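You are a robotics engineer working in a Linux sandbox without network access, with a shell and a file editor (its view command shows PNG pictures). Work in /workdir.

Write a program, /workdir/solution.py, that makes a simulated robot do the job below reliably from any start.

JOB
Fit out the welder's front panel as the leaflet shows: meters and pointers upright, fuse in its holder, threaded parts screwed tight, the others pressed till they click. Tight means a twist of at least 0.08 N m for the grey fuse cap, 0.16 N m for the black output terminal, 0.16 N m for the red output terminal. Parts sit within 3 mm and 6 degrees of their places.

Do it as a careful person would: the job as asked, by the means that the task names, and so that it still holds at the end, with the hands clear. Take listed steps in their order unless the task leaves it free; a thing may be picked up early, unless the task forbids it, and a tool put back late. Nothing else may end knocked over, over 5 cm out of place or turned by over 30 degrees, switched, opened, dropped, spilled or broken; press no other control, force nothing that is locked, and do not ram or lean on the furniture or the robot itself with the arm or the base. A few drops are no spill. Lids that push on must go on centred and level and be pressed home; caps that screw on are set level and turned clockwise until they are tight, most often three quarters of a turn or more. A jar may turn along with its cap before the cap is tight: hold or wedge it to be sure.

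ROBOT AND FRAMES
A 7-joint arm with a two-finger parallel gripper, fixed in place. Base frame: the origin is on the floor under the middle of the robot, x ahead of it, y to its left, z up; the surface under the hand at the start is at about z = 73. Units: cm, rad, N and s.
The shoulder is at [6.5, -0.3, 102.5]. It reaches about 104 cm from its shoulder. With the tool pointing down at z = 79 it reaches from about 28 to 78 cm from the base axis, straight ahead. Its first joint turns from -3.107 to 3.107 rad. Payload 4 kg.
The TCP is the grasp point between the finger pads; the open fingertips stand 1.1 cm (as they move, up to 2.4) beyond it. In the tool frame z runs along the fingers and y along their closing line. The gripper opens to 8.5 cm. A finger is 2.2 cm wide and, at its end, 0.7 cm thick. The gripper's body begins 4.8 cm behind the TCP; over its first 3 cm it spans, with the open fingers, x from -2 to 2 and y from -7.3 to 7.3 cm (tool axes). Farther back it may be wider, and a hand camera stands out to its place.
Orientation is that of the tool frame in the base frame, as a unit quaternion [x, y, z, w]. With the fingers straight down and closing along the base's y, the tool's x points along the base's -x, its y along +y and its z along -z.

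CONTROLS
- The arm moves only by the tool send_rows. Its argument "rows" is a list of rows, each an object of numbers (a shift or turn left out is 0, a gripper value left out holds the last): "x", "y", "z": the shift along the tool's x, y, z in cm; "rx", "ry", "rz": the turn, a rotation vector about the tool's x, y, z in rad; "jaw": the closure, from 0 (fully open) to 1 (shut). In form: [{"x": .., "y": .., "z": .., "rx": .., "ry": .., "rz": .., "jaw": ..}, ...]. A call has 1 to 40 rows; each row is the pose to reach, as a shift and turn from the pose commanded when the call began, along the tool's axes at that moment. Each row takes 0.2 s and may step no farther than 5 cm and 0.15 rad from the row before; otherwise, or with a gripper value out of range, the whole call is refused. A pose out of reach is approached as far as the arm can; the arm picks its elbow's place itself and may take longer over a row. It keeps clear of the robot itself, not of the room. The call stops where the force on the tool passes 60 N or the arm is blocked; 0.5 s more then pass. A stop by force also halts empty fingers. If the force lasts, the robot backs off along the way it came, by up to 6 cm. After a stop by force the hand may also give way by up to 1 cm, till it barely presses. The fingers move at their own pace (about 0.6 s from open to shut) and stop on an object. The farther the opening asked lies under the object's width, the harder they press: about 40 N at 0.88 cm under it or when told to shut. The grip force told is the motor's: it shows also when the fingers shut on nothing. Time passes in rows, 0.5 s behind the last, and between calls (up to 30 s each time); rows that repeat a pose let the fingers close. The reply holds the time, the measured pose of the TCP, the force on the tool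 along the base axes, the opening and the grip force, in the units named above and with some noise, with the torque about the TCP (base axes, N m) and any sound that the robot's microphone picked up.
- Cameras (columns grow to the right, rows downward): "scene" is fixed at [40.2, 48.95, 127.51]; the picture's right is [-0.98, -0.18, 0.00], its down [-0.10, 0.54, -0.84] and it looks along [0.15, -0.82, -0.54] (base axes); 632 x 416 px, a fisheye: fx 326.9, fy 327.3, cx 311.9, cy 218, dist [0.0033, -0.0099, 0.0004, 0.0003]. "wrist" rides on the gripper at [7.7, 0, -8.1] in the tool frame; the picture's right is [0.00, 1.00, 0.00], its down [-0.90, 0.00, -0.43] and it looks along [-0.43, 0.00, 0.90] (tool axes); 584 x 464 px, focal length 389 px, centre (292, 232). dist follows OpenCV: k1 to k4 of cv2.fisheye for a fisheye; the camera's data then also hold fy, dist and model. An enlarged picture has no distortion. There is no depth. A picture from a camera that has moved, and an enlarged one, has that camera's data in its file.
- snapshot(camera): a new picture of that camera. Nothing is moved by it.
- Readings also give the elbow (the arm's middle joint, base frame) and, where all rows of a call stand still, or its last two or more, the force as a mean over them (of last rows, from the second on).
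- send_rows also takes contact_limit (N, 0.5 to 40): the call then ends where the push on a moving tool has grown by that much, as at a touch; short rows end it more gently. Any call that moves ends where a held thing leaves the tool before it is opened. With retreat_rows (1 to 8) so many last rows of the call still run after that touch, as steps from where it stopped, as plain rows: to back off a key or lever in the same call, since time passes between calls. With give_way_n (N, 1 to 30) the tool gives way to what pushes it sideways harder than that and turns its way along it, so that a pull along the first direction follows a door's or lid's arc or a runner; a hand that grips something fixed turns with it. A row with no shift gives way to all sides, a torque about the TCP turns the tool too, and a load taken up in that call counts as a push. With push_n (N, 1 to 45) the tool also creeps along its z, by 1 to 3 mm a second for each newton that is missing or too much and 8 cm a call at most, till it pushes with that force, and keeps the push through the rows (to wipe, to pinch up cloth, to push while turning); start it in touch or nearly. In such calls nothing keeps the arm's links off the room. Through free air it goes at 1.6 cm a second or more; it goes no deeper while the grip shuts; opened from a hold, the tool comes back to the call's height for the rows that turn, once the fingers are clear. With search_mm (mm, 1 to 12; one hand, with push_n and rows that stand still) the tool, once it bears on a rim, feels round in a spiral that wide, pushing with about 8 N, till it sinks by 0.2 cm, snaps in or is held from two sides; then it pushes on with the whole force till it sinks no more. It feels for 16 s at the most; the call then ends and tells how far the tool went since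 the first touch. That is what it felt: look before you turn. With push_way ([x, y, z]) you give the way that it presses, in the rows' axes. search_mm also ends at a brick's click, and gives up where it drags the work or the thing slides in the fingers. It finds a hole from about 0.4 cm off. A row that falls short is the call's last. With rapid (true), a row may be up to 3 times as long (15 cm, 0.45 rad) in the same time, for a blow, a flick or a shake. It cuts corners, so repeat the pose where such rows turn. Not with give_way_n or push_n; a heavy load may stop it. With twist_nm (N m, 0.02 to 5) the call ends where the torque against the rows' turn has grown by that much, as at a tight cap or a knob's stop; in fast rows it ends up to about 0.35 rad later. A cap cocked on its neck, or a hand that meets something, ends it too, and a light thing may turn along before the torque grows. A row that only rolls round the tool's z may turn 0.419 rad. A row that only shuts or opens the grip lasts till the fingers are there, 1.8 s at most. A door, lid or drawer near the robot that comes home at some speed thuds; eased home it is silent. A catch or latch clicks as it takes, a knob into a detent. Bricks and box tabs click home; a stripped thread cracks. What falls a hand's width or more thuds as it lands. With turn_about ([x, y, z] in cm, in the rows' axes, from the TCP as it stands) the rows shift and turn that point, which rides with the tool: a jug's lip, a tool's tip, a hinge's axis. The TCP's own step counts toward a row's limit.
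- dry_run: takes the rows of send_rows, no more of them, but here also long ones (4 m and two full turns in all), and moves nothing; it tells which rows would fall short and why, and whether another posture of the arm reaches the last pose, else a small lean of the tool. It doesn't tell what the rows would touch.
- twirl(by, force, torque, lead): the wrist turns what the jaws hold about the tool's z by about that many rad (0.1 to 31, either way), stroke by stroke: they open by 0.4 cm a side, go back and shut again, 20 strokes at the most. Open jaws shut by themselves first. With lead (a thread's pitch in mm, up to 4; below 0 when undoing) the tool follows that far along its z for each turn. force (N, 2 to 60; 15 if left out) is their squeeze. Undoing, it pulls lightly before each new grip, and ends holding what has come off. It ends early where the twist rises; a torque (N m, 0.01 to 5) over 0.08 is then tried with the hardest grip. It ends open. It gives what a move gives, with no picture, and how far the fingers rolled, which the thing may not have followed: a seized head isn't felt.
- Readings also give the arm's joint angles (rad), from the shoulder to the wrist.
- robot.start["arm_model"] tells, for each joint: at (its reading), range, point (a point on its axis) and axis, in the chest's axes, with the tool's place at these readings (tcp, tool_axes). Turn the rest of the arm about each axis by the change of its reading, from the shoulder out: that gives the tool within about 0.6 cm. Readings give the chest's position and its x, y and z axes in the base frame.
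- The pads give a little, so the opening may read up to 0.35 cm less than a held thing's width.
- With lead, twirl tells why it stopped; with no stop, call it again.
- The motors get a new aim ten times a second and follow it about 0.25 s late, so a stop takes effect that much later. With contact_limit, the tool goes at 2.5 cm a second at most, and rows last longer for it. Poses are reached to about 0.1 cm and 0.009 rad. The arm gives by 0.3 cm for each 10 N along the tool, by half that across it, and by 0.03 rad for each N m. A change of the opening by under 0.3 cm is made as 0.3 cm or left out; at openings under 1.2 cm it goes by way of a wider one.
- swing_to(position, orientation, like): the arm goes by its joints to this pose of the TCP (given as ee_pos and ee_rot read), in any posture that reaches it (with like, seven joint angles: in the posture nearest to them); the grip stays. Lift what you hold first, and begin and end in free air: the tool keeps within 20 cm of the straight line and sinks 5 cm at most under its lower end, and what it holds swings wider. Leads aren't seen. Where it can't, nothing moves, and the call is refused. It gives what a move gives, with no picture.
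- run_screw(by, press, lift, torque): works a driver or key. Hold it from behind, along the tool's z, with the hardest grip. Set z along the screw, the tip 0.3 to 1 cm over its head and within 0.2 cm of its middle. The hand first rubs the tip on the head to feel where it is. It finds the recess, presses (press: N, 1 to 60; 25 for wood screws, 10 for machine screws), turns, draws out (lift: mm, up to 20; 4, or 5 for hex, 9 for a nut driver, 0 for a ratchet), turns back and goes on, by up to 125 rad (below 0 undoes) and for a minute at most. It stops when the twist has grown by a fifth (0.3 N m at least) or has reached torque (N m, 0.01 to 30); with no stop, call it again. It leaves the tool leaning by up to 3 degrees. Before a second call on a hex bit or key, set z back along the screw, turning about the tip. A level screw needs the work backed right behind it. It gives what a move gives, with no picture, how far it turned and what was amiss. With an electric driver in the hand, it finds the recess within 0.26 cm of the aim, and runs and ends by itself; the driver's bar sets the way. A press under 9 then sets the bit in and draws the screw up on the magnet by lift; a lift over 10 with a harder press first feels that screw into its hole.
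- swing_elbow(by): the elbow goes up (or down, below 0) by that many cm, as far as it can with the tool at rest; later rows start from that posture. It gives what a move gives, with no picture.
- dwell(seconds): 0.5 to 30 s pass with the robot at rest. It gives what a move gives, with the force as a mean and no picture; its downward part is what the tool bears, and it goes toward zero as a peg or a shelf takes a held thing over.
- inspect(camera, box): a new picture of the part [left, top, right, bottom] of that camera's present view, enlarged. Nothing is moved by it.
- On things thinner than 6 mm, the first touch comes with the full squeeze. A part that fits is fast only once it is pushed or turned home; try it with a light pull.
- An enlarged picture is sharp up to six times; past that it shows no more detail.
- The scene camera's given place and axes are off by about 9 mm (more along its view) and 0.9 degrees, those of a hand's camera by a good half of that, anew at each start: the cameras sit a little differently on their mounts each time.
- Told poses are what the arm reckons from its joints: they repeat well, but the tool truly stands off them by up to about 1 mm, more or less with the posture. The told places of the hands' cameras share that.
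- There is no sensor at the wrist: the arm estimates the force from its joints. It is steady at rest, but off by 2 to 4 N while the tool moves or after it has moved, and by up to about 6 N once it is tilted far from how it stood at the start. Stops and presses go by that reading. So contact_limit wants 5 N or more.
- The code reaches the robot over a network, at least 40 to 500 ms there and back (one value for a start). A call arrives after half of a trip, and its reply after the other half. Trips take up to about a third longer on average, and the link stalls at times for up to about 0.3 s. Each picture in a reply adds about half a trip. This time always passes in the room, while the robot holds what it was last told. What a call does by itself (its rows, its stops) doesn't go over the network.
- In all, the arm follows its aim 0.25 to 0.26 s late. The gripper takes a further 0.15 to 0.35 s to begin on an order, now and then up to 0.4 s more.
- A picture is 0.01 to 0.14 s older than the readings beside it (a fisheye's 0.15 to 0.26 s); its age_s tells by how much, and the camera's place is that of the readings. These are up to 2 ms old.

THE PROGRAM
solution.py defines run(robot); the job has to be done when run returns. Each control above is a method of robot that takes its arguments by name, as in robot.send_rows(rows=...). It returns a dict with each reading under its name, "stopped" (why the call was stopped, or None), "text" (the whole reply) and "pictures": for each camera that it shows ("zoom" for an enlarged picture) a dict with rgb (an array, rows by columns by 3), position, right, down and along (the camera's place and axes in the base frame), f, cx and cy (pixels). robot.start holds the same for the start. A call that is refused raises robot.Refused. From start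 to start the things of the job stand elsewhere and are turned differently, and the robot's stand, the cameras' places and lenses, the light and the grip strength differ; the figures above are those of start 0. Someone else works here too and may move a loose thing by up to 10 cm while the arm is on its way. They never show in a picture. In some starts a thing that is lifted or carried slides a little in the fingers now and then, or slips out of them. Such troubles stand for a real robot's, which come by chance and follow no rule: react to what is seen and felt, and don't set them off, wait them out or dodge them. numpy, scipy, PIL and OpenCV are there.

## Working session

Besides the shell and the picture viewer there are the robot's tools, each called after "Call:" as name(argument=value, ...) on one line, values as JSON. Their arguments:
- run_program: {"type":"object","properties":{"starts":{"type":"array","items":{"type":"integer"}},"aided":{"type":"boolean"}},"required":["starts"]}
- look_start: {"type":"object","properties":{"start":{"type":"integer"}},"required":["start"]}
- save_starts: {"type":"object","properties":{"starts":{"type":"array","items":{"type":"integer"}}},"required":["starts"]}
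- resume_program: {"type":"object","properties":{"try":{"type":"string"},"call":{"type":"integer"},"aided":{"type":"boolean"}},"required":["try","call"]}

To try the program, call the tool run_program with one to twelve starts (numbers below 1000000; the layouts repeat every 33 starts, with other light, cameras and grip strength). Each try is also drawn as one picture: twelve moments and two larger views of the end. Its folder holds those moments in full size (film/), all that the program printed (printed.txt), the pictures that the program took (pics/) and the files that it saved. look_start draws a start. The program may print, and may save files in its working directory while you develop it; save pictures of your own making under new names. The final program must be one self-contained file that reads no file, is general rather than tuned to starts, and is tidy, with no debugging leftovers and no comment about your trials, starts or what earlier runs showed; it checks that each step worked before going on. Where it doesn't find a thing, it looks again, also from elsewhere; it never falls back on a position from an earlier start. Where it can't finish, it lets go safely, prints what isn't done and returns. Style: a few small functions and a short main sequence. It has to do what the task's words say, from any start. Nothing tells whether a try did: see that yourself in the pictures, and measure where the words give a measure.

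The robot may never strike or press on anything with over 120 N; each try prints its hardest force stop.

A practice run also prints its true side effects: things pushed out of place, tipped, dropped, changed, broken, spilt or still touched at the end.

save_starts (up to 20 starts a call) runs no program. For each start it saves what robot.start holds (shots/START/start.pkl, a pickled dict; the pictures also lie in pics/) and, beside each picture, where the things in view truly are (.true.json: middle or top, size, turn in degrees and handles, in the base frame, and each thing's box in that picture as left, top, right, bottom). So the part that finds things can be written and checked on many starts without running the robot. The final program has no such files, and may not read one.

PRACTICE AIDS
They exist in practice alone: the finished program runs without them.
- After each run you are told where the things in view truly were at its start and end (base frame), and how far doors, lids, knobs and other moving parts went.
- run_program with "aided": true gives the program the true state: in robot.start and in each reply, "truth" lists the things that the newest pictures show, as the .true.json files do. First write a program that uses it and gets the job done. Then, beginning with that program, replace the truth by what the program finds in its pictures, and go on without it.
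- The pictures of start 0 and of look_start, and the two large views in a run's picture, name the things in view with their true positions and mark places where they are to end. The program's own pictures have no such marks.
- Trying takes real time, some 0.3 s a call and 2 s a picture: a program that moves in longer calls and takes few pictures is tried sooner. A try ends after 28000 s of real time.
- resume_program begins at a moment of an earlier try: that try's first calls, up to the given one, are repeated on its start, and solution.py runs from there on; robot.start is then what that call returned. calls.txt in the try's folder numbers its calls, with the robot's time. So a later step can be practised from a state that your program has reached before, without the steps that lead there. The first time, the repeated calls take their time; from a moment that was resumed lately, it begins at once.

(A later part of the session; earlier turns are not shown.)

```bash
cd /workdir && cat src/e_parts.py src/f_plan.py
```

```text
# ---------------------------------------------------------------- the parts

def drum(colour, r, low, high=None, bevel=0.1):
    """A round piece about the z axis with a bevelled top; without a height it is a disc."""
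    turns = np.arange(24) * 15 * DEG
    ring = np.column_stack([np.cos(turns), np.sin(turns), 0 * turns])
    levels = [(r, low)] if high is None else [(r, low), (r, high - bevel), (r - bevel, high)]
    return colour, np.vstack([ring * width + z * UP for width, z in levels])


def block(colour, xs, ys, zs):
    return colour, np.array([(x, y, z) for z in zs for x in xs for y in ys], float)


def slab(colour, width, depth, *zs):
    return block(colour, (-width / 2, width / 2), (-depth / 2, depth / 2), zs)


@dataclass(eq=False)
class Kind:
    name: str
    pieces: list            # convex pieces from the foot up, each a colour and its corners
    hold: float             # height over the foot at which the pads take it
    entry: float = 0.0      # height of the foot over the panel as it meets its place
    seat: float = 0.0       # and when it is home
    period: float = 0.0     # the turn after which it fits again; 0 where any turn will do
    square: bool = False
    lies: float = 0.0       # the pitch at which it lies on its side, if it tips easily
    pointer: bool = False
    click: float = 36.0     # the push, in N, with which it is clicked home; 0 if it has no catch
    thread: float = 0.0     # how far a threaded part travels on its thread
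    tight: float = 0.0      # and the twist that it needs, in N m

    def __post_init__(self):
        self.corners = np.vstack([corners for _, corners in self.pieces])
        self.middle = self.corners[:, 2].max() / 2 * UP
        self.size = np.linalg.norm(self.corners - self.middle, axis=1).max()


def terminal(colour):
    pieces = [drum("brass", 1.15, 0, 1.6, 0), drum(colour, 1.92, 1.6, 3.2, 0.05), drum(colour, 1.87, 3.2),
              drum("brass", 0.88, 3.2)]
    return Kind(f"{colour} output terminal", pieces, 2.5, seat=-1.6, click=0, thread=0.6, tight=0.16)


def light(colour):
    pieces = [drum("black", 0.8, 0.04, 1.22, 0), drum("metal", 1.1, 1.22, 1.55, 0), drum(colour, 1.0, 1.55, 2.8, 0.32),
              drum(colour, 0.68, 2.8)]
    return Kind(f"{colour} pilot light", pieces, 2.15, seat=-1.2, lies=96 * DEG)


def knob(colour, r):
    pieces = [drum("black", r, 0, 1.4, 0), drum(colour, r - 0.04, 1.4, 1.95, 0.12), drum(colour, r - 0.16, 1.95),
              block("white", (-0.135, 0.135), (0.13 * r, 0.89 * r), [1.97])]
    return Kind(f"{colour} knob", pieces, 1.15, entry=1.5, seat=0.2, period=2 * np.pi, pointer=True, click=23)


def dial(width, height):
    bar = (-height / 2, -0.34 * height)
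    return [slab("white", width, height, 3.0), block("black", (-width / 2, width / 2), bar, [3.0])]


FUSE = Kind("fuse", [drum("metal", 0.5, 0, 0.85, 0), drum("ivory", 0.48, 0.85, 2.95, 0), drum("metal", 0.5, 2.95, 3.8),
                     drum("silver", 0.42, 3.8)], 3.35, entry=0.8, seat=-1.6, lies=90 * DEG, click=0)
CAP = Kind("grey fuse cap", [drum("black", 0.92, -0.01), drum("grey", 1.25, 0, 2.6), drum("grey", 1.15, 2.6)],
           1.65, entry=2.2, click=0, thread=0.4, tight=0.08)
AMMETER = Kind("square ammeter", [slab("black", 4.6, 3.8, 0, 1.8), slab("black", 5.55, 4.75, 1.8, 2.9),
                                  *dial(4.8, 4.0)], 2.7, seat=-1.8, period=2 * np.pi, square=True)
VOLTMETER = Kind("round voltmeter", [drum("black", 2.1, 0, 1.8, 0), drum("silver", 2.6, 1.8, 3.0),
                                     drum("silver", 2.5, 3.0), *dial(3.6, 3.0)], 2.7, seat=-1.8, period=2 * np.pi)
RECEPTACLE = Kind("remote receptacle", [drum("ivory", 0.9, -0.01), drum("ivory", 1.0, 0, 1.3, 0),
                                        drum("metal", 1.4, 1.3, 2.6), drum("chrome", 1.3, 2.6),
                                        drum("pins", 0.95, 2.6)], 2.25, seat=-1.3)
KEY = slab("red", 2.5, 1.8, 2.4, 2.75)[1] + np.outer([0, 0, 0, 0, 1, 1, -1, -1], 0.25 * UP)
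ROCKER = Kind("mains rocker", [slab("black", 2.6, 1.9, 0, 1.6), slab("black", 3.2, 2.5, 1.6, 2.4), ("red", KEY)],
              2.45, seat=-1.6, period=2 * np.pi, square=True)
SMALL_KNOB = knob("blue", 1.2)
STAND = Kind("fuse stand", [slab("brown", 3.9, 3.9, 0, 0.4), drum("brown", 1.1, 0.4, 1.6, 0), drum("black", 0.6, 1.6)],
             1.0, square=True)
# The leaflet's steps in their order: what goes where on the panel.
STEPS = [(FUSE, 0, -6.4), (CAP, 0, -6.4), (terminal("black"), -5, -11.1), (terminal("red"), 5, -11.1),
         (AMMETER, -4.6, 9.2), (VOLTMETER, 4.6, 9.2),
         (light("green"), -4.6, 4.4), (light("yellow"), 0, 4.4), (light("red"), 4.6, 4.4),
         (RECEPTACLE, 6.4, -6.2), (ROCKER, -6.4, -6.2),
         (SMALL_KNOB, -6.8, -1.2), (knob("orange", 1.9), 0, -1.2), (SMALL_KNOB, 6.8, -1.2)]
# The panel with its shafts and fuse holder, and the fixture that it is clamped in.
FIXTURE = ([slab("", 24.2, 30.2, -4, -3.2)[1], slab("", 22.5, 28, -4, 0)[1], drum("", 0.85, 0, 0.8)[1] + [0, -6.4, 0]]
           + [drum("", 0.6, 0, 1.5)[1] + [x, -1.2, 0] for x in (-6.8, 0, 6.8)]
           + [slab("", 1.8, 2, 0, 1)[1] + [x, y, 0] for x in (-10.4, 10.4) for y in (-12.2, 4.9)])
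HOLES = [kind.corners[kind.corners[:, 2] < 0.1] * [1.1, 1.1, 0] + [x, y, 0] for kind, x, y in STEPS if kind.entry == 0]
# The leaflet's easel, from the foot of its face to its back, and the same in upright slices.
EASEL = np.array([(x, y, z) for x in (-21, 21) for y, z in ((0, 0), (13.4, 26.5), (19.3, 0))])
EASEL_SLICES = [block("", (-21, 21), (y, 19.3), (0, min(2 * y + 2, 26.5)))[1] for y in range(14)]


@dataclass(eq=False)
class Part:
    kind: Kind
    place: tuple = None
    tilt: float = 0.0                   # of the tool that fits it: outward where its place is far
    pose: np.ndarray = None
    last: np.ndarray = None             # where it was when it went out of sight
    quality: float = 0.0                # how well it has lately matched the pictures
    tried: list = field(default_factory=list)       # tool poses of the grips on it so far
    misses: list = field(default_factory=list)      # places where it seemed to be but could not be taken
    moves: int = 0                      # how often it was taken only to be put elsewhere
    dropped: bool = False
    misread: float = -1.0               # a lean that the jaws have just shown to be wrong
    doubted: bool = False               # not made out between the fingers at the last try
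    in_place: bool = False              # in its hole or on its shaft, but perhaps not yet home
    fitted: bool = False

    @property
    def centre(self):
        return apply(self.pose, self.kind.middle)

    @property
    def lost(self):
        return self.pose is None and self.last is not None

    def forget(self, last):
        self.pose, self.last, self.in_place = None, last, False

    def miss(self):
        self.misses.append(self.centre)
        self.forget(self.centre)

    def distrust(self, point):
        """By how much more than usual a match at this point has to convince."""
        return 0.15 * max(sum(np.linalg.norm(point - place) < 3 for place in self.misses) - 1, 0)


def lean(pose):
    """The angle between a part's axis and the vertical."""
    return np.arccos(np.clip(pose[2, 2], -1, 1))


def end_for_end(kind, pose):
    return pose @ frame(2 * kind.middle, 0, np.pi)


def resting(kind, pose, level):
    """The pose, raised or lowered till the part stands on that level."""
    return frame((level - apply(pose, kind.corners)[:, 2].min()) * UP) @ pose


def stances(kind, tumbled):
    """The (pitch, spin) pairs in which a part rests when laid out, and the further ones after a tumble."""
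    found = [(0.0, 0.0)] + [(kind.lies, 0.0)] * (kind.lies > 0)
    if tumbled and kind is not STAND:
        found.append((np.pi, 0.0))
        for spin in np.arange(4 if kind.square else 1) * 90 * DEG:
            outline = cv2.convexHull(apply(frame(spin=spin), kind.corners)[:, ::2].astype(np.float32))[:, 0]
            pitches = [np.arctan2(z, x) for x, z in np.roll(outline, -1, 0) - outline if z > 0.65]
            found += [(pitch, spin) for pitch in pitches if abs(pitch - kind.lies) > 0.1]
    return found


# ---------------------------------------------------------------- room for the hand

CELL = 0.2
MAP_CORNER, MAP_SHAPE = np.array([-20.0, -110.0]), (1100, 700)
MARGINS = (0.2, 0.4, 0.8, 1.6)
CROWDING = (np.inf, 4.0, 0.8, 0.25, 0.0)     # the cost of keeping none, one, ... all of the margins
CARRY_RISE = 7.2                             # a carried foot over the bench: clear of a full panel
PAD_DEPTH = 0.65
GRIP_TILTS = np.array([0, -18, -30, -36, 20, 35, 48, 60]) * DEG
TILT_RANGE = (-40 * DEG, 63 * DEG)


def cells(points):
    return np.clip(np.rint((points[..., :2] - MAP_CORNER) / CELL).astype(np.int32), 0, np.array(MAP_SHAPE[::-1]) - 1)


def disc(r):
    return cv2.getStructuringElement(cv2.MORPH_ELLIPSE, (2 * round(r) + 1,) * 2)


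def hand_boxes(gap):
    """The hand as boxes in the tool frame, the fingers first."""
    tip, y = tip_length(gap), gap / 2
    finger = [((-1.1, 1.1), (y, y + 0.7), (tip - 1.2, tip)), ((-1.1, 1.1), (y, y + 1.1), (tip - 3.7, tip - 1.2)),
              ((-1.5, 1.5), (y, y + 2.2), (tip - 5, tip - 3.7)), ((-2, 2), (y, y + 3.1), (-7.8, tip - 5))]
    body = [((-2, 2), (-5, 5), (-7.8, -4.8)), ((-6, 4), (-5.5, 5.5), (-14, -7.8)),
            ((6.3, 10.2), (-1.8, 1.8), (-11.5, -7.4)), ((4, 8.5), (-4.6, 4.6), (-17, -14)),
            ((-4.6, 4.6), (-4.6, 4.6), (-35, -14))]
    return finger + [(xs, (-ys[1], -ys[0]), zs) for xs, ys, zs in finger] + body


@lru_cache(maxsize=None)
def hand_points(gap):
    points = []
    for box in hand_boxes(gap):
        spacing = 0.55 if box[2][1] > -1 else 1.0 if box[2][1] > -5 else 2.5
        axes = [np.linspace(a, b, int(np.ceil((b - a) / spacing)) + 1) for a, b in box]
        inner = np.stack(np.meshgrid(*axes), -1).reshape(-1, 3)
        points.append(inner[np.isclose(inner[:, :, None], np.array(box)).any((1, 2))])
    return np.vstack(points)


def hand_at(pose, gap):
    return apply(tool_frame(pose), hand_points(round(gap, 1)))


class Relief:
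    """A map of how high things stand, widened by each of the margins."""

    def __init__(self, solids):
        heights = np.full(MAP_SHAPE, BENCH_Z, np.float32)
        for corners in sorted(solids, key=lambda c: c[:, 2].max()):
            cv2.fillConvexPoly(heights, cv2.convexHull(cells(corners)), corners[:, 2].max() + 0.1)
        self.layers = np.stack([cv2.dilate(heights, disc(margin / CELL)) for margin in MARGINS])

    def crowding(self, points):
        x, y = cells(points).T
        return CROWDING[(self.layers[:, y, x] < points[:, 2]).all(1).sum()]


def in_reach(pose):
    """Whether the arm gets there with its elbow up and its wrist bent the natural way."""
    along = tool_frame(pose)[:3, 2]
    wrist = pose[:3] - HAND * along - SHOULDER
    span = np.linalg.norm(wrist)
    if not 27 < span < 72.7 or radius(pose) < 24 or abs(pose[3] - bearing(pose)) > 170 * DEG:
        return False
    rise = np.arcsin(wrist[2] / span) - np.arccos((FOREARM ** 2 + span ** 2 - UPPER_ARM ** 2) / (2 * FOREARM * span))
    ahead, beside, above = along @ frame((0, 0, 0), heading(wrist), -rise)[:3, :3]
    return ahead > np.cos(1.95) and 0.55 * abs(beside) - above > 0.08


def strain(pose):
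    """A small cost for postures far from the arm's natural one."""
    turn = abs(pose[3] - bearing(pose))
    return 0.08 * turn + 2.5 * (turn > 160 * DEG) + 0.6 * abs(pose[4]) * (1 + turn * (pose[4] > 0.7) * 2)


def backed_off(pose, distance):
    return np.r_[pose[:3] - distance * tool_frame(pose)[:3, 2], pose[3:]]


def hover(pose):
    """The pose from which the hand comes in to this one, and to which it draws back."""
    return next(filter(in_reach, (backed_off(pose, 8), backed_off(pose, 6.5))), backed_off(pose, 5))


def stance_cost(relief, pose, gaps):
    """The cost of going to the pose along the fingers and working the jaws between these gaps."""
    if not (in_reach(pose) and in_reach(backed_off(pose, 5))):
        return np.inf
    points = [hand_at(pose, gap) for gap in gaps] + [hand_at(backed_off(pose, d), max(gaps)) for d in (2, 5)]
    return relief.crowding(np.vstack(points)) + strain(pose)


def holding(hold, target):
    """The tool pose that brings a part, held so, to the target pose."""
    tool = target @ inverse(hold)
    return tool_pose(tool[:3, 3], heading(tool[:3, 1]) + np.pi / 2, np.arctan2(tool[2, 0], -tool[2, 2]))


def cheapest(options, further_cost):
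    """Of (cost, option) pairs, the option whose cost and further cost are least, with that sum."""
    best = (np.inf, None)
    for cost, option in sorted(options, key=lambda pair: pair[0]):
        if cost >= best[0]:
            break
        best = min(best, (cost + further_cost(option), option), key=lambda pair: pair[0])
    return best


# ---------------------------------------------------------------- grips and ways

@dataclass
class Grip:
    pose: np.ndarray
    taken: np.ndarray           # the pose of the part
    width: float
    gap: float
    end_tilt: float = None      # the tilt at which the part is set down again; None if it goes to its place

    @property
    def only_moves(self):
        return self.end_tilt == self.pose[4]


def grip_pose(part, yaw, tilt, shift):
    """Where the tool takes the part from that side, and how wide the part is there."""
    across = np.array([-np.sin(yaw), np.cos(yaw), 0])
    spread = apply(part.pose, part.kind.corners) @ across
    point = apply(part.pose, part.kind.hold * UP)
    point += across * ((spread.max() + spread.min()) / 2 - point @ across) + shift * np.cross(across, UP)
    depth = PAD_DEPTH - 1.1 * np.sin(tilt) if tilt == part.tilt and lean(part.pose) < 0.3 else 1.0
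    pose = backed_off(tool_pose(point, yaw, tilt), tip_length(np.ptp(spread)) - depth)
    lowest = point[2] - depth * np.cos(tilt) - 1.1 * abs(np.sin(tilt))
    floor = apply(part.pose, part.kind.corners)[:, 2].min()
    return raised(pose, max(floor + 0.17 - lowest, 0)), np.ptp(spread)


def grip_options(part, now, sides=24, shifts=(0, -0.5, 0.5, -1, 1)):
    """Every grip on the part, with what it costs in care and in further handling."""
    kind, axis = part.kind, part.pose[:3, 2]
    on_end = abs(axis[2]) > 0.9
    standing = on_end and axis[2] > 0
    first = heading(part.pose[:3, 0] if on_end else axis)
    for turn in np.arange(sides) * 2 * np.pi / sides:
        yaw = first + turn
        askew = abs(wrap(turn, np.pi / 2)) if kind.square or not on_end else 0.0
        pitch = np.arctan2(axis[:2] @ [np.cos(yaw), np.sin(yaw)], axis[2])
        for tilt, shift in product({part.tilt, *GRIP_TILTS}, shifts):
            in_line = askew < 0.01 and (on_end or abs(np.sin(turn)) < 0.01) and abs(shift) < 1
            pose, width = grip_pose(part, yaw, tilt, shift)
            left = 1 if standing else 3 if on_end else 2
            ends = [(3 * left, tilt)]
            if standing and in_line and tilt == part.tilt:
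                ends.append((0, None))
            if in_line and not standing:
                swings = (np.pi / 2, -np.pi / 2) if on_end else (pitch,)
                ends += [(3 * left - 3 + 0.6 * abs(tilt + swing), tilt + swing) for swing in swings
                         if TILT_RANGE[0] < tilt + swing < TILT_RANGE[1]]
            cost = 4 * askew + 3 * shift ** 2 + 0.1 * abs(pose[3] - now[3])
            for (handling, end_tilt), (risk, spare) in product(ends, ((0, 1.6), (1, 0.7))):
                if width + spare <= WIDEST:
                    yield cost + handling + risk, Grip(pose, part.pose, width, width + spare, end_tilt)


def fitting_targets(part, panel):
    """The poses in which the part would be home."""
    turns = np.arange(0, 2 * np.pi - 0.01, part.kind.period or 15 * DEG)
    return [panel @ frame((*part.place, part.kind.seat), turn) for turn in turns]


def choose_fitting(relief, panel, part, hold, width, now):
    """The cost and the target pose for fitting the part, held so, with the most room for the hand."""
    options = [(0.1 * abs(holding(hold, t)[3] - now[3]), t) for t in fitting_targets(part, panel)]
    gaps = (width, width + 0.8)
    return cheapest(options, lambda target: stance_cost(relief, raised(holding(hold, target), 0.25), gaps))


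def grip_cost(relief, panel, part, grip):
    """The cost of room and reach for a grip, at the part and, if it goes there, at its place."""
    cost = stance_cost(relief, grip.pose, (grip.width, grip.gap))
    if grip.end_tilt is None and cost < np.inf and part.kind.period:
        hold = inverse(tool_frame(grip.pose)) @ grip.taken
        cost += choose_fitting(relief, panel, part, hold, grip.width, grip.pose)[0]
    return cost


def tried_before(part, grip):
    return sum(np.linalg.norm((pose - grip.pose) * [1, 1, 1, 3, 3]) < 1.2 for pose in part.tried)


def choose_grip(relief, panel, part, now):
    """The best grip on the part that is unlike those tried, and does not just move it about."""
    options = list(grip_options(part, now))
    if part.kind is FUSE and lean(part.pose) > 1:
        options += grip_options(replace(part, pose=end_for_end(FUSE, part.pose)), now)
    options = [(cost + 2 * part.moves * grip.only_moves, grip) for cost, grip in options]
    return cheapest(options, lambda grip: grip_cost(relief, panel, part, grip) + 2 * tried_before(part, grip))[1]


def choose_rest(relief, panel, spots, arm, tilt):
    """The tool pose at which the held part is best set down: on a free spot, with room for its next grip."""
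    kind = arm.part.kind

    def further_cost(pose):
        cost = stance_cost(relief, pose, (arm.width, min(arm.width + 1.6, WIDEST)))
        part = replace(arm.part, pose=tool_frame(pose) @ arm.hold)
        grips = grip_options(part, pose, 4, [0]) if cost < np.inf else []
        return cost + 5 * all(grip.only_moves or grip_cost(relief, panel, part, grip) > 2 for _, grip in grips)

    options, lowest = [], BENCH_Z + 0.15 - hand_at([0, 0, 0, 0, tilt], arm.width)[:, 2].min()
    for spot, turn in product(spots, np.arange(-120, 121, 30) * DEG):
        held = tool_frame([0, 0, 0, bearing(spot) + turn, tilt]) @ arm.hold
        pose = holding(arm.hold, resting(kind, frame(spot - apply(held, kind.middle)) @ held, BENCH_Z))
        pose[2] = max(pose[2], lowest)
        options.append((0.04 * np.linalg.norm(spot[:2] - arm.pose[:2]) + 0.03 * abs(radius(spot) - 52), pose))
    return cheapest(options, further_cost)[1]


def choose_way(relief, start, goal, points):
    """Waypoints on which the arm can take these points (in the tool frame) clear of everything."""
    def further_cost(way):
        poses = np.vstack([between(a, b, 2.5) for a, b in zip([start] + way, way)])[:-1]
        if len(poses) == 0:
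            return 0
        if min(map(radius, poses)) < 22:
            return np.inf
        return (relief.crowding(np.vstack([apply(tool_frame(pose), points) for pose in poses]))
                + sum(not in_reach(pose) for pose in poses))

    def over(pose, z, r=None, tilted=True):
        return np.r_[SHOULDER[:2] + (r or radius(pose)) * unit(pose[:2] - SHOULDER[:2]), z, pose[3], pose[4] * tilted]

    ways = [[goal]]
    for z in max(start[2], goal[2]) + np.array([0, 5, 12, 24]):
        ways.append([over(start, z), over(goal, z), goal])
        for r, tilted in product((60, 50, 42), (True, False)):
            first, last = (over(pose, z, np.clip(radius(pose), 42, r), tilted) for pose in (start, goal))
            ways.append([first, over((first + last) / 2, z, r), last, goal])
            ways.append([over(start, z), *ways[-1][:3], over(goal, z), goal])
    lengths = [np.linalg.norm(np.diff([start] + way, axis=0) * [1, 1, 1, 0, 20], axis=1).sum() for way in ways]
    return cheapest([(0.02 * length + 0.01 * len(way), way) for length, way in zip(lengths, ways)], further_cost)[1]
```

Call:
run_program(starts=[205,206,207,208,209,210,211,212,213,214,215,216])

```text
start 205: the program ran to its end; ended at 1105 s after 452 calls; force stops 0; side effects: none; picture: runs/038_start205/film.png
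truly, at the start (base frame, cm): panel fuse middle [51.9, 19.2, 73.5], turned 50.0 degrees; square ammeter middle [61.9, 19.3, 74.5], turned -99.0 degrees; round voltmeter middle [50.2, -25.7, 74.5], turned -7.0 degrees; green pilot light middle [41.2, -19.6, 74.1], turned 97.0 degrees; yellow pilot light middle [70.8, 25.6, 74.1], turned -169.0 degrees; red pilot light middle [43.7, 29.2, 74.1], turned -164.0 degrees; large orange knob middle [35.7, -2.2, 74.0], turned 175.0 degrees; small blue knob middle [46.0, -19.7, 74.0], turned -77.0 degrees; small blue knob middle [36.4, -12.5, 74.0], turned 137.0 degrees; red mains rocker middle [73.3, 32.2, 74.5], turned 98.0 degrees; remote receptacle middle [37.1, 17.3, 74.3], turned -52.0 degrees; grey fuse cap middle [46.8, -13.5, 74.3], turned -135.0 degrees; black output terminal middle [80.1, 33.6, 74.6], turned -51.0 degrees; red output terminal middle [61.9, -16.1, 74.6], turned -51.0 degrees; fuse stand middle [49.0, 23.6, 73.8], turned -115.0 degrees
truly, at the end (base frame, cm): square ammeter middle [64.7, 7.1, 76.7], turned -90.0 degrees; round voltmeter middle [64.7, -2.1, 76.7], turned -89.0 degrees; green pilot light middle [59.9, 7.1, 77.2], turned -149.0 degrees; yellow pilot light middle [59.9, 2.5, 77.2], turned 159.0 degrees; red pilot light middle [59.9, -2.1, 77.2], turned 162.0 degrees; large orange knob middle [54.3, 2.5, 78.2], turned -90.0 degrees; small blue knob middle [54.3, -4.3, 78.2], turned -90.0 degrees; small blue knob middle [54.3, 9.3, 78.2], turned -90.0 degrees; red mains rocker middle [49.3, 8.9, 76.9], turned -91.0 degrees; remote receptacle middle [49.3, -3.9, 76.9], turned -52.0 degrees; grey fuse cap middle [49.1, 2.5, 78.3], turned -136.0 degrees; black output terminal middle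 [44.4, 7.5, 77.0], turned -21.0 degrees; red output terminal middle [44.4, -2.5, 77.0], turned -51.0 degrees; panel leaflet middle [85.4, -2.7, 86.3], turned -91.0 degrees; fuse stand middle [49.0, 23.6, 73.8], turned -115.0 degrees
black output terminal: the fingers met something

start 206: the program ran to its end; ended at 1011 s after 389 calls; force stops 0; side effects: none; picture: runs/038_start206/film.png
truly, at the start (base frame, cm): panel fuse middle [53.2, 26.4, 74.9], turned 134.0 degrees; square ammeter middle [66.4, 34.3, 74.5], turned -136.0 degrees; round voltmeter middle [64.6, -13.9, 74.5], turned 105.0 degrees; green pilot light middle [56.9, -7.1, 74.1], turned -94.0 degrees; yellow pilot light middle [69.4, 20.9, 74.1], turned -33.0 degrees; red pilot light middle [63.0, 25.7, 74.1], turned -55.0 degrees; large orange knob middle [55.4, -18.2, 74.0], turned 149.0 degrees; small blue knob middle [48.5, -9.7, 74.0], turned 126.0 degrees; small blue knob middle [38.7, -16.9, 74.0], turned -88.0 degrees; red mains rocker middle [37.0, 11.6, 74.5], turned -71.0 degrees; remote receptacle middle [53.4, 20.5, 74.3], turned 150.0 degrees; grey fuse cap middle [47.0, -16.3, 74.3], turned -27.0 degrees; black output terminal middle [45.5, 37.0, 74.6], turned -93.0 degrees; red output terminal middle [39.1, 5.1, 74.6], turned -112.0 degrees; fuse stand middle [42.0, 27.5, 73.8], turned -90.0 degrees
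truly, at the end (base frame, cm): square ammeter middle [64.7, 12.1, 76.7], turned -90.0 degrees; round voltmeter middle [64.7, 2.9, 76.7], turned -89.0 degrees; green pilot light middle [59.9, 12.1, 77.2], turned -169.0 degrees; yellow pilot light middle [59.9, 7.5, 77.2], turned -144.0 degrees; red pilot light middle [59.9, 2.9, 77.2], turned -163.0 degrees; large orange knob middle [54.3, 7.5, 78.2], turned -90.0 degrees; small blue knob middle [54.3, 14.3, 78.2], turned -90.0 degrees; small blue knob middle [54.3, 0.7, 78.2], turned -91.0 degrees; red mains rocker middle [49.3, 13.9, 76.9], turned -90.0 degrees; remote receptacle middle [49.3, 1.1, 76.9], turned 60.0 degrees; grey fuse cap middle [49.1, 7.5, 78.3], turned -43.0 degrees; black output terminal middle [44.4, 12.5, 77.0], turned -94.0 degrees; red output terminal middle [44.4, 2.5, 77.0], turned -66.0 degrees; fuse stand middle [42.0, 27.5, 73.8], turned -90.0 degrees; panel leaflet middle [88.1, -0.7, 86.3], turned -97.0 degrees
yellow pilot light: it does not show between the fingers

start 207: the program ran to its end; ended at 1039 s after 395 calls; force stops 0; side effects: none; picture: runs/038_start207/film.png
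truly, at the start (base frame, cm): panel fuse middle [41.1, -7.4, 74.9], turned -75.0 degrees; square ammeter middle [62.1, 41.6, 74.5], turned 157.0 degrees; round voltmeter middle [55.5, -12.5, 74.5], turned 44.0 degrees; green pilot light middle [63.2, -13.6, 74.1], turned -6.0 degrees; yellow pilot light middle [71.5, 29.4, 74.1], turned 43.0 degrees; red pilot light middle [75.3, 39.3, 74.1], turned -49.0 degrees; large orange knob middle [45.9, -19.8, 74.0], turned -85.0 degrees; small blue knob middle [47.1, -7.7, 74.0], turned -107.0 degrees; small blue knob middle [63.1, -9.0, 74.0], turned 74.0 degrees; red mains rocker middle [61.9, 33.9, 74.5], turned -100.0 degrees; remote receptacle middle [35.6, 13.8, 74.3], turned -129.0 degrees; grey fuse cap middle [51.6, -24.5, 74.3], turned -178.0 degrees; black output terminal middle [57.7, 25.4, 74.6], turned 169.0 degrees; red output terminal middle [71.6, -13.6, 74.6], turned 172.0 degrees; fuse stand middle [42.0, 27.5, 73.8], turned -90.0 degrees
truly, at the end (base frame, cm): square ammeter middle [64.7, 12.1, 76.7], turned -90.0 degrees; round voltmeter middle [64.7, 2.9, 76.7], turned -89.0 degrees; green pilot light middle [59.9, 12.1, 77.2], turned -162.0 degrees; yellow pilot light middle [59.9, 7.5, 77.2], turned -146.0 degrees; red pilot light middle [59.9, 2.9, 77.2], turned -160.0 degrees; large orange knob middle [54.3, 7.5, 78.2], turned -90.0 degrees; small blue knob middle [54.3, 0.7, 78.2], turned -89.0 degrees; small blue knob middle [54.3, 14.3, 78.2], turned -90.0 degrees; red mains rocker middle [49.3, 13.9, 76.9], turned -90.0 degrees; remote receptacle middle [49.3, 1.1, 76.9], turned -128.0 degrees; grey fuse cap middle [49.1, 7.5, 78.3], turned -177.0 degrees; black output terminal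 middle [44.4, 12.5, 77.0], turned 153.0 degrees; red output terminal middle [44.4, 2.5, 77.0], turned 157.0 degrees; fuse stand middle [42.0, 27.5, 73.8], turned -90.0 degrees; panel leaflet middle [87.6, 7.6, 86.3], turned -92.0 degrees

start 208: the program ran to its end; ended at 929 s after 383 calls; force stops 0; side effects: none; picture: runs/038_start208/film.png
truly, at the start (base frame, cm): panel fuse middle [46.9, 38.5, 74.9], turned 23.0 degrees; square ammeter middle [37.6, 34.5, 74.5], turned -18.0 degrees; round voltmeter middle [74.4, 16.7, 74.5], turned -60.0 degrees; green pilot light middle [71.1, -4.7, 74.1], turned -106.0 degrees; yellow pilot light middle [47.8, 55.3, 74.1], turned -68.0 degrees; red pilot light middle [48.5, 45.8, 74.1], turned -121.0 degrees; large orange knob middle [62.9, 7.7, 74.0], turned 125.0 degrees; small blue knob middle [63.3, -1.7, 74.0], turned -162.0 degrees; small blue knob middle [48.8, 2.9, 74.0], turned -33.0 degrees; red mains rocker middle [42.1, 48.8, 74.5], turned -147.0 degrees; remote receptacle middle [29.5, 38.9, 74.3], turned 58.0 degrees; grey fuse cap middle [69.1, 1.7, 74.3], turned 149.0 degrees; black output terminal middle [53.7, 49.5, 74.6], turned -123.0 degrees; red output terminal middle [45.3, 8.4, 74.6], turned -156.0 degrees; fuse stand middle [31.5, 27.9, 73.8], turned -45.0 degrees
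truly, at the end (base frame, cm): square ammeter middle [58.4, 33.1, 76.7], turned -45.0 degrees; round voltmeter middle [64.9, 26.6, 76.7], turned -45.0 degrees; green pilot light middle [55.0, 29.7, 77.2], turned -133.0 degrees; yellow pilot light middle [58.3, 26.5, 77.2], turned 178.0 degrees; red pilot light middle [61.5, 23.2, 77.2], turned 54.0 degrees; large orange knob middle [54.3, 22.5, 78.2], turned -45.0 degrees; small blue knob middle [49.5, 27.3, 78.2], turned -45.0 degrees; small blue knob middle [59.1, 17.7, 78.2], turned -45.0 degrees; red mains rocker middle [46.2, 23.5, 76.9], turned -45.0 degrees; remote receptacle middle [55.3, 14.4, 76.9], turned 58.0 degrees; grey fuse cap middle [50.6, 18.8, 78.3], turned 149.0 degrees; black output terminal middle [43.8, 19.0, 77.0], turned -93.0 degrees; red output terminal middle [50.8, 12.0, 77.0], turned 144.0 degrees; fuse stand middle [31.5, 27.9, 73.8], turned -45.0 degrees; panel leaflet middle [81.7, 45.4, 86.3], turned -43.0 degrees
grey fuse cap: it does not show between the fingers
red pilot light: it slipped out of the fingers

start 209: the program ran to its end; ended at 1012 s after 396 calls; force stops 0; side effects: none; picture: runs/038_start209/film.png
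truly, at the start (base frame, cm): panel fuse middle [38.6, 32.0, 74.9], turned 143.0 degrees; square ammeter middle [24.1, 56.8, 74.5], turned -152.0 degrees; round voltmeter middle [76.4, 34.9, 74.5], turned 57.0 degrees; green pilot light middle [69.8, 14.3, 74.1], turned -139.0 degrees; yellow pilot light middle [53.1, 63.4, 74.1], turned -171.0 degrees; red pilot light middle [35.3, 37.6, 74.1], turned 89.0 degrees; large orange knob middle [62.8, 22.5, 74.0], turned 60.0 degrees; small blue knob middle [61.3, 9.0, 74.0], turned 33.0 degrees; small blue knob middle [75.4, 20.0, 74.0], turned 160.0 degrees; red mains rocker middle [26.2, 46.2, 74.5], turned 99.0 degrees; remote receptacle middle [35.4, 50.4, 74.3], turned -51.0 degrees; grey fuse cap middle [58.3, 14.9, 74.3], turned 6.0 degrees; black output terminal middle [40.2, 58.0, 74.6], turned 80.0 degrees; red output terminal middle [71.1, 24.8, 74.6], turned 100.0 degrees; fuse stand middle [31.5, 42.1, 73.8], turned -45.0 degrees
truly, at the end (base frame, cm): square ammeter middle [58.4, 47.2, 76.7], turned -45.0 degrees; round voltmeter middle [64.9, 40.7, 76.7], turned -45.0 degrees; green pilot light middle [55.0, 43.8, 77.2], turned -147.0 degrees; yellow pilot light middle [58.3, 40.6, 77.2], turned 170.0 degrees; red pilot light middle [61.5, 37.3, 77.2], turned -142.0 degrees; large orange knob middle [54.3, 36.6, 78.2], turned -45.0 degrees; small blue knob middle [59.1, 31.8, 78.2], turned -45.0 degrees; small blue knob middle [49.5, 41.4, 78.2], turned -45.0 degrees; red mains rocker middle [46.2, 37.6, 76.9], turned -44.0 degrees; remote receptacle middle [55.3, 28.6, 76.9], turned -51.0 degrees; grey fuse cap middle [50.6, 33.0, 78.3], turned 7.0 degrees; black output terminal middle [43.8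, 33.2, 77.0], turned 95.0 degrees; red output terminal middle [50.8, 26.1, 77.0], turned 100.0 degrees; fuse stand middle [31.5, 42.1, 73.8], turned -45.0 degrees; panel leaflet middle [83.2, 55.8, 86.3], turned -40.0 degrees
square ammeter: it does not show between the fingers
square ammeter: it sits badly in the fingers

start 210: the program ran to its end; ended at 999 s after 400 calls; force stops 0; side effects: none; picture: runs/038_start210/film.png
truly, at the start (base frame, cm): panel fuse middle [46.0, 27.0, 74.9], turned -166.0 degrees; square ammeter middle [56.2, 44.1, 74.5], turned 110.0 degrees; round voltmeter middle [33.8, -10.4, 74.5], turned -47.0 degrees; green pilot light middle [70.7, -15.8, 74.1], turned 90.0 degrees; yellow pilot light middle [68.8, 50.6, 74.1], turned -74.0 degrees; red pilot light middle [50.4, 34.7, 74.1], turned -74.0 degrees; large orange knob middle [45.2, -13.2, 74.0], turned -28.0 degrees; small blue knob middle [44.2, -6.6, 74.0], turned 165.0 degrees; small blue knob middle [31.7, 12.0, 74.0], turned -11.0 degrees; red mains rocker middle [64.2, 33.4, 74.5], turned 140.0 degrees; remote receptacle middle [35.9, 40.0, 74.3], turned 173.0 degrees; grey fuse cap middle [31.9, -3.4, 74.3], turned 112.0 degrees; black output terminal middle [64.3, 39.7, 74.6], turned -86.0 degrees; red output terminal middle [29.9, -18.4, 74.6], turned -37.0 degrees; fuse stand middle [37.0, 32.5, 73.8], turned -90.0 degrees
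truly, at the end (base frame, cm): square ammeter middle [59.7, 17.1, 76.7], turned -90.0 degrees; round voltmeter middle [59.7, 7.9, 76.7], turned -89.0 degrees; green pilot light middle [54.9, 17.1, 77.2], turned 166.0 degrees; yellow pilot light middle [54.9, 12.5, 77.2], turned -92.0 degrees; red pilot light middle [54.9, 7.9, 77.2], turned 134.0 degrees; large orange knob middle [49.3, 12.5, 78.2], turned -90.0 degrees; small blue knob middle [49.3, 19.3, 78.2], turned -90.0 degrees; small blue knob middle [49.3, 5.7, 78.2], turned -90.0 degrees; red mains rocker middle [44.3, 18.9, 76.9], turned -90.0 degrees; remote receptacle middle [44.3, 6.1, 76.9], turned 113.0 degrees; grey fuse cap middle [44.1, 12.5, 78.3], turned 96.0 degrees; black output terminal middle [39.4, 17.5, 77.0], turned -71.0 degrees; red output terminal middle [39.4, 7.5, 77.0], turned -38.0 degrees; panel leaflet middle [80.8, 10.1, 86.3], turned -85.0 degrees; fuse stand middle [37.0, 32.5, 73.8], turned -90.0 degrees

start 211: the program ran to its end; ended at 1139 s after 444 calls; force stops 0; side effects: none; picture: runs/038_start211/film.png
truly, at the start (base frame, cm): panel fuse middle [43.5, 15.7, 74.9], turned -127.0 degrees; square ammeter middle [81.7, 33.8, 74.5], turned 3.0 degrees; round voltmeter middle [60.0, -16.5, 74.5], turned -93.0 degrees; green pilot light middle [53.1, -21.8, 74.1], turned -88.0 degrees; yellow pilot light middle [70.8, 16.3, 74.1], turned 130.0 degrees; red pilot light middle [86.5, 23.9, 74.1], turned -152.0 degrees; large orange knob middle [70.6, -26.5, 74.0], turned 2.0 degrees; small blue knob middle [44.7, -23.8, 74.0], turned -105.0 degrees; small blue knob middle [40.0, 5.7, 74.0], turned -173.0 degrees; red mains rocker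 middle [55.1, 37.0, 74.5], turned 138.0 degrees; remote receptacle middle [56.1, 30.1, 74.3], turned -112.0 degrees; grey fuse cap middle [58.8, -23.9, 74.3], turned -169.0 degrees; black output terminal middle [72.6, 28.8, 74.6], turned 35.0 degrees; red output terminal middle [42.9, -16.8, 74.6], turned -147.0 degrees
truly, at the end (base frame, cm): square ammeter middle [69.7, 7.1, 76.7], turned -90.0 degrees; round voltmeter middle [69.7, -2.1, 76.7], turned -89.0 degrees; green pilot light middle [64.9, 7.1, 77.2], turned -173.0 degrees; yellow pilot light middle [64.9, 2.5, 77.2], turned -180.0 degrees; red pilot light middle [64.9, -2.1, 77.2], turned 170.0 degrees; large orange knob middle [59.3, 2.5, 78.2], turned -90.0 degrees; small blue knob middle [59.3, 9.3, 78.2], turned -90.0 degrees; small blue knob middle [59.3, -4.3, 78.2], turned -90.0 degrees; red mains rocker middle [54.3, 8.9, 76.9], turned -90.0 degrees; remote receptacle middle [54.3, -3.9, 76.9], turned -111.0 degrees; grey fuse cap middle [54.1, 2.5, 78.3], turned -168.0 degrees; black output terminal middle [49.4, 7.5, 77.0], turned -94.0 degrees; red output terminal middle [49.4, -2.5, 77.0], turned -147.0 degrees; panel leaflet middle [91.5, -2.4, 86.3], turned -77.0 degrees; fuse stand middle [47.0, 22.5, 73.8], turned -90.0 degrees
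black output terminal: it slipped out of the fingers

start 212: the program ran to its end; ended at 1010 s after 402 calls; force stops 0; side effects: none; picture: runs/038_start212/film.png
truly, at the start (base frame, cm): panel fuse middle [37.8, 34.2, 74.9], turned -117.0 degrees; square ammeter middle [53.7, 39.7, 74.5], turned -156.0 degrees; round voltmeter middle [61.8, -10.7, 74.5], turned -54.0 degrees; green pilot light middle [46.9, -10.4, 74.1], turned 3.0 degrees; yellow pilot light middle [77.1, 33.4, 74.1], turned 143.0 degrees; red pilot light middle [60.0, 48.4, 74.1], turned -134.0 degrees; large orange knob middle [35.3, -6.1, 74.0], turned 156.0 degrees; small blue knob middle [36.6, 8.8, 74.0], turned -87.0 degrees; small blue knob middle [51.7, -9.2, 74.0], turned -87.0 degrees; red mains rocker middle [66.2, 56.1, 74.5], turned -149.0 degrees; remote receptacle middle [66.8, 44.9, 74.3], turned 56.0 degrees; grey fuse cap middle [54.3, -0.6, 74.3], turned -1.0 degrees; black output terminal middle [48.2, 32.3, 74.6], turned -164.0 degrees; red output terminal middle [42.3, -1.0, 74.6], turned -154.0 degrees
truly, at the end (base frame, cm): square ammeter middle [64.7, 22.1, 76.7], turned -90.0 degrees; round voltmeter middle [64.7, 12.9, 76.7], turned -89.0 degrees; green pilot light middle [59.9, 22.1, 77.2], turned -178.0 degrees; yellow pilot light middle [59.9, 17.5, 77.2], turned 160.0 degrees; red pilot light middle [59.9, 12.9, 77.2], turned -179.0 degrees; large orange knob middle [54.3, 17.5, 78.2], turned -90.0 degrees; small blue knob middle [54.3, 10.7, 78.2], turned -90.0 degrees; small blue knob middle [54.3, 24.3, 78.2], turned -90.0 degrees; red mains rocker middle [49.3, 23.9, 76.9], turned -89.0 degrees; remote receptacle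 middle [49.3, 11.1, 76.9], turned 57.0 degrees; grey fuse cap middle [49.1, 17.5, 78.3], turned -1.0 degrees; black output terminal middle [44.4, 22.5, 77.0], turned -165.0 degrees; red output terminal middle [44.4, 12.5, 77.0], turned -154.0 degrees; panel leaflet middle [83.6, 8.1, 86.3], turned -93.0 degrees; fuse stand middle [42.0, 37.5, 73.8], turned -90.0 degrees
green pilot light: it does not show between the fingers

start 213: the program ran to its end; ended at 1034 s after 446 calls; force stops 0; side effects: none; picture: runs/038_start213/film.png
truly, at the start (base frame, cm): panel fuse middle [45.9, -4.8, 74.9], turned -62.0 degrees; square ammeter middle [74.4, 36.8, 74.5], turned -79.0 degrees; round voltmeter middle [71.6, -17.3, 74.5], turned -91.0 degrees; green pilot light middle [54.6, -14.1, 74.1], turned -171.0 degrees; yellow pilot light middle [76.1, 22.9, 74.1], turned -49.0 degrees; red pilot light middle [58.0, 23.0, 74.1], turned 120.0 degrees; large orange knob middle [59.4, -24.7, 74.0], turned 5.0 degrees; small blue knob middle [61.7, -16.7, 74.0], turned -169.0 degrees; small blue knob middle [67.2, -24.2, 74.0], turned -73.0 degrees; red mains rocker middle [68.2, 28.0, 74.5], turned -6.0 degrees; grey fuse cap middle [47.0, -11.8, 74.3], turned -62.0 degrees; black output terminal middle [87.7, 25.9, 74.6], turned 110.0 degrees; red output terminal middle [48.9, -17.9, 74.6], turned 175.0 degrees
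truly, at the end (base frame, cm): square ammeter middle [74.7, 7.1, 76.7], turned -90.0 degrees; round voltmeter middle [74.7, -2.1, 76.7], turned -89.0 degrees; green pilot light middle [69.9, 7.1, 77.2], turned -168.0 degrees; yellow pilot light middle [69.9, 2.5, 77.2], turned -88.0 degrees; red pilot light middle [69.9, -2.1, 77.2], turned -180.0 degrees; large orange knob middle [64.3, 2.5, 78.2], turned -90.0 degrees; small blue knob middle [64.3, 9.3, 78.2], turned -90.0 degrees; small blue knob middle [64.3, -4.3, 78.2], turned -90.0 degrees; red mains rocker middle [59.3, 8.9, 76.9], turned -90.0 degrees; remote receptacle middle [59.3, -3.9, 76.9], turned -10.0 degrees; grey fuse cap middle [59.1, 2.5, 78.3], turned -62.0 degrees; black output terminal middle [54.4, 7.5, 77.0], turned -176.0 degrees; red output terminal middle [54.4, -2.5, 77.0], turned 180.0 degrees; panel leaflet middle [94.1, -1.8, 86.3], turned -81.0 degrees; fuse stand middle [52.0, 22.5, 73.8], turned -90.0 degrees
truly, parts that move: meter welder power switch turns from 0 (shut) to 60 (open) degrees: -0 at the start, -0 to -0 on the way, -0 at the end
green pilot light: it slipped out of the fingers
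blue knob: it does not show between the fingers

start 214: the program ran to its end; ended at 1245 s after 437 calls; force stops 0; side effects: none; picture: runs/038_start214/film.png
truly, at the start (base frame, cm): panel fuse middle [75.8, 37.6, 74.9], turned -123.0 degrees; square ammeter middle [61.4, 53.9, 74.5], turned -62.0 degrees; round voltmeter middle [43.6, -6.6, 74.5], turned 98.0 degrees; green pilot light middle [52.5, 0.4, 74.1], turned 135.0 degrees; yellow pilot light middle [57.0, 31.1, 74.1], turned 14.0 degrees; red pilot light middle [80.2, 42.5, 74.1], turned 178.0 degrees; large orange knob middle [65.7, -2.7, 74.0], turned 24.0 degrees; small blue knob middle [63.3, -10.4, 74.0], turned 0.0 degrees; small blue knob middle [58.1, -9.5, 74.0], turned -129.0 degrees; red mains rocker middle [48.3, 47.2, 74.5], turned -127.0 degrees; remote receptacle middle [54.9, 45.2, 74.3], turned -158.0 degrees; grey fuse cap middle [37.4, 12.3, 74.3], turned 9.0 degrees; black output terminal middle [44.2, 30.8, 74.6], turned -169.0 degrees; red output terminal middle [36.5, -10.4, 74.6], turned -2.0 degrees; fuse stand middle [42.0, 37.5, 73.8], turned -90.0 degrees
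truly, at the end (base frame, cm): square ammeter middle [64.7, 22.1, 76.7], turned -90.0 degrees; round voltmeter middle [64.7, 12.9, 76.7], turned -89.0 degrees; green pilot light middle [59.9, 22.1, 77.2], turned -153.0 degrees; yellow pilot light middle [59.9, 17.5, 77.2], turned 169.0 degrees; red pilot light middle [59.9, 12.9, 77.2], turned 157.0 degrees; large orange knob middle [54.3, 17.5, 78.2], turned -90.0 degrees; small blue knob middle [54.3, 24.3, 78.2], turned -90.0 degrees; small blue knob middle [54.3, 10.7, 78.2], turned -91.0 degrees; red mains rocker middle [49.3, 23.9, 76.9], turned -90.0 degrees; remote receptacle middle [49.3, 11.1, 76.9], turned -160.0 degrees; grey fuse cap middle [49.1, 17.5, 78.3], turned 9.0 degrees; black output terminal middle [44.4, 22.5, 77.0], turned -169.0 degrees; red output terminal middle [44.4, 12.5, 77.0], turned -24.0 degrees; fuse stand middle [42.0, 37.5, 73.8], turned -90.0 degrees; panel leaflet middle [87.9, 7.9, 86.3], turned -97.0 degrees
truly, parts that move: meter welder power switch turns from 0 (shut) to 60 (open) degrees: -0 at the start, -0 to -0 on the way, -0 at the end; meter welder current dial turns from 0 (shut) to 240 (open) degrees: 0 at the start, 0 to 0 on the way, 0 at the end
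square ammeter: the fingers met something

start 215: the program ran to its end; ended at 948 s after 401 calls; force stops 0; side effects: none; picture: runs/038_start215/film.png
truly, at the start (base frame, cm): panel fuse middle [49.3, 40.1, 74.9], turned -121.0 degrees; square ammeter middle [66.7, 47.9, 74.5], turned -179.0 degrees; round voltmeter middle [50.9, 5.5, 74.5], turned -76.0 degrees; green pilot light middle [64.9, -1.1, 74.1], turned 106.0 degrees; yellow pilot light middle [57.7, 52.9, 74.1], turned -64.0 degrees; red pilot light middle [71.7, 43.1, 74.1], turned 78.0 degrees; large orange knob middle [62.3, 6.1, 74.0], turned -150.0 degrees; small blue knob middle [49.4, -1.4, 74.0], turned -60.0 degrees; small blue knob middle [60.3, 13.3, 74.0], turned 178.0 degrees; red mains rocker middle [37.4, 36.6, 74.5], turned -163.0 degrees; remote receptacle middle [55.5, 45.0, 74.3], turned 132.0 degrees; grey fuse cap middle [71.5, 11.4, 74.3], turned 52.0 degrees; black output terminal middle [36.2, 28.6, 74.6], turned 180.0 degrees; red output terminal middle [42.0, 5.1, 74.6], turned 6.0 degrees
truly, at the end (base frame, cm): square ammeter middle [64.7, 32.1, 76.7], turned -90.0 degrees; round voltmeter middle [64.7, 22.9, 76.7], turned -90.0 degrees; green pilot light middle [59.9, 32.1, 77.2], turned 174.0 degrees; yellow pilot light middle [59.9, 27.5, 77.2], turned -125.0 degrees; red pilot light middle [59.9, 22.9, 77.2], turned 45.0 degrees; large orange knob middle [54.3, 27.5, 78.2], turned -90.0 degrees; small blue knob middle [54.3, 20.7, 78.2], turned -90.0 degrees; small blue knob middle [54.3, 34.3, 78.2], turned -91.0 degrees; red mains rocker middle [49.3, 33.9, 76.9], turned -90.0 degrees; remote receptacle middle [49.3,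 21.1, 76.9], turned 132.0 degrees; grey fuse cap middle [49.1, 27.5, 78.3], turned 53.0 degrees; black output terminal middle [44.4, 32.5, 77.0], turned -166.0 degrees; red output terminal middle [44.4, 22.5, 77.0], turned 6.0 degrees; panel leaflet middle [86.3, 16.5, 86.3], turned -90.0 degrees; fuse stand middle [42.0, 47.5, 73.8], turned -90.0 degrees

start 216: the program ran to its end; ended at 1016 s after 410 calls; force stops 0; side effects: none; picture: runs/038_start216/film.png
truly, at the start (base frame, cm): panel fuse middle [14.0, 59.3, 74.9], turned -39.0 degrees; square ammeter middle [-1.8, 67.4, 74.5], turned -131.0 degrees; round voltmeter middle [32.3, 20.4, 74.5], turned -84.0 degrees; green pilot light middle [37.8, 26.2, 74.1], turned 75.0 degrees; yellow pilot light middle [8.2, 64.6, 74.1], turned 128.0 degrees; red pilot light middle [-11.1, 68.7, 74.1], turned 65.0 degrees; large orange knob middle [46.1, 39.0, 74.0], turned -28.0 degrees; small blue knob middle [46.8, 49.5, 74.0], turned -53.0 degrees; small blue knob middle [32.0, 34.2, 74.0], turned -3.0 degrees; red mains rocker middle [27.1, 85.7, 74.5], turned 154.0 degrees; remote receptacle middle [6.5, 74.7, 74.3], turned -51.0 degrees; grey fuse cap middle [26.7, 28.2, 74.3], turned -52.0 degrees; black output terminal middle [20.4, 70.0, 74.6], turned -17.0 degrees; red output terminal middle [5.4, 47.2, 74.6], turned -161.0 degrees; fuse stand middle [3.2, 56.2, 73.8], turned -45.0 degrees
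truly, at the end (base frame, cm): square ammeter middle [30.1, 61.4, 76.7], turned -44.0 degrees; round voltmeter middle [36.6, 54.9, 76.7], turned -44.0 degrees; green pilot light middle [26.7, 58.0, 77.2], turned -124.0 degrees; yellow pilot light middle [30.0, 54.7, 77.2], turned -93.0 degrees; red pilot light middle [33.2, 51.5, 77.2], turned -105.0 degrees; large orange knob middle [26.0, 50.8, 78.2], turned -45.0 degrees; small blue knob middle [21.2, 55.6, 78.2], turned -46.0 degrees; small blue knob middle [30.8, 46.0, 78.2], turned -46.0 degrees; red mains rocker middle [17.9, 51.8, 76.9], turned -45.0 degrees; remote receptacle middle [27.0, 42.7, 76.9], turned -52.0 degrees; grey fuse cap middle [22.3, 47.1, 78.3], turned -52.0 degrees; black output terminal middle [15.5, 47.3, 77.0], turned -32.0 degrees; red output terminal middle [22.5, 40.2, 77.0], turned -117.0 degrees; panel leaflet middle [50.8, 67.7, 86.3], turned -43.0 degrees; fuse stand middle [3.2, 56.2, 73.8], turned -45.0 degrees
```

```bash
cd /workdir && cmp solution.py runs/038_start205/solution.py && echo same && cp solution.py sol_038.py && ls runs/038_start205 runs/038_start205/film && for d in runs/038_*; do echo "$d: $(tr '\n' ';' < $d/printed.txt)"; done; head -5 runs/038_start205/calls.txt | cut -c1-250; grep -n -i "open(\|pickle\|truth\|import os\|TODO\|debug" solution.py
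```

```text
same
runs/038_start205:
calls.txt
film
film.png
pics
printed.txt
solution.py

runs/038_start205/film:
00_0s.png
01_32s.png
02_56s.png
03_106s.png
04_134s.png
05_232s.png
06_272s.png
07_406s.png
08_580s.png
09_724s.png
10_901s.png
11_1105s.png
runs/038_start205: black output terminal: the fingers met something;
runs/038_start206: yellow pilot light: it does not show between the fingers;
runs/038_start207: 
runs/038_start208: grey fuse cap: it does not show between the fingers;red pilot light: it slipped out of the fingers;
runs/038_start209: square ammeter: it does not show between the fingers;square ammeter: it sits badly in the fingers;
runs/038_start210: 
runs/038_start211: black output terminal: it slipped out of the fingers;
runs/038_start212: green pilot light: it does not show between the fingers;
runs/038_start213: green pilot light: it slipped out of the fingers;blue knob: it does not show between the fingers;
runs/038_start214: square ammeter: the fingers met something;
runs/038_start215: 
runs/038_start216: 
1 0.8 s send_rows
2 2.0 s send_rows
3 10.4 s swing_to
4 12.2 s send_rows
5 12.3 s snapshot
```

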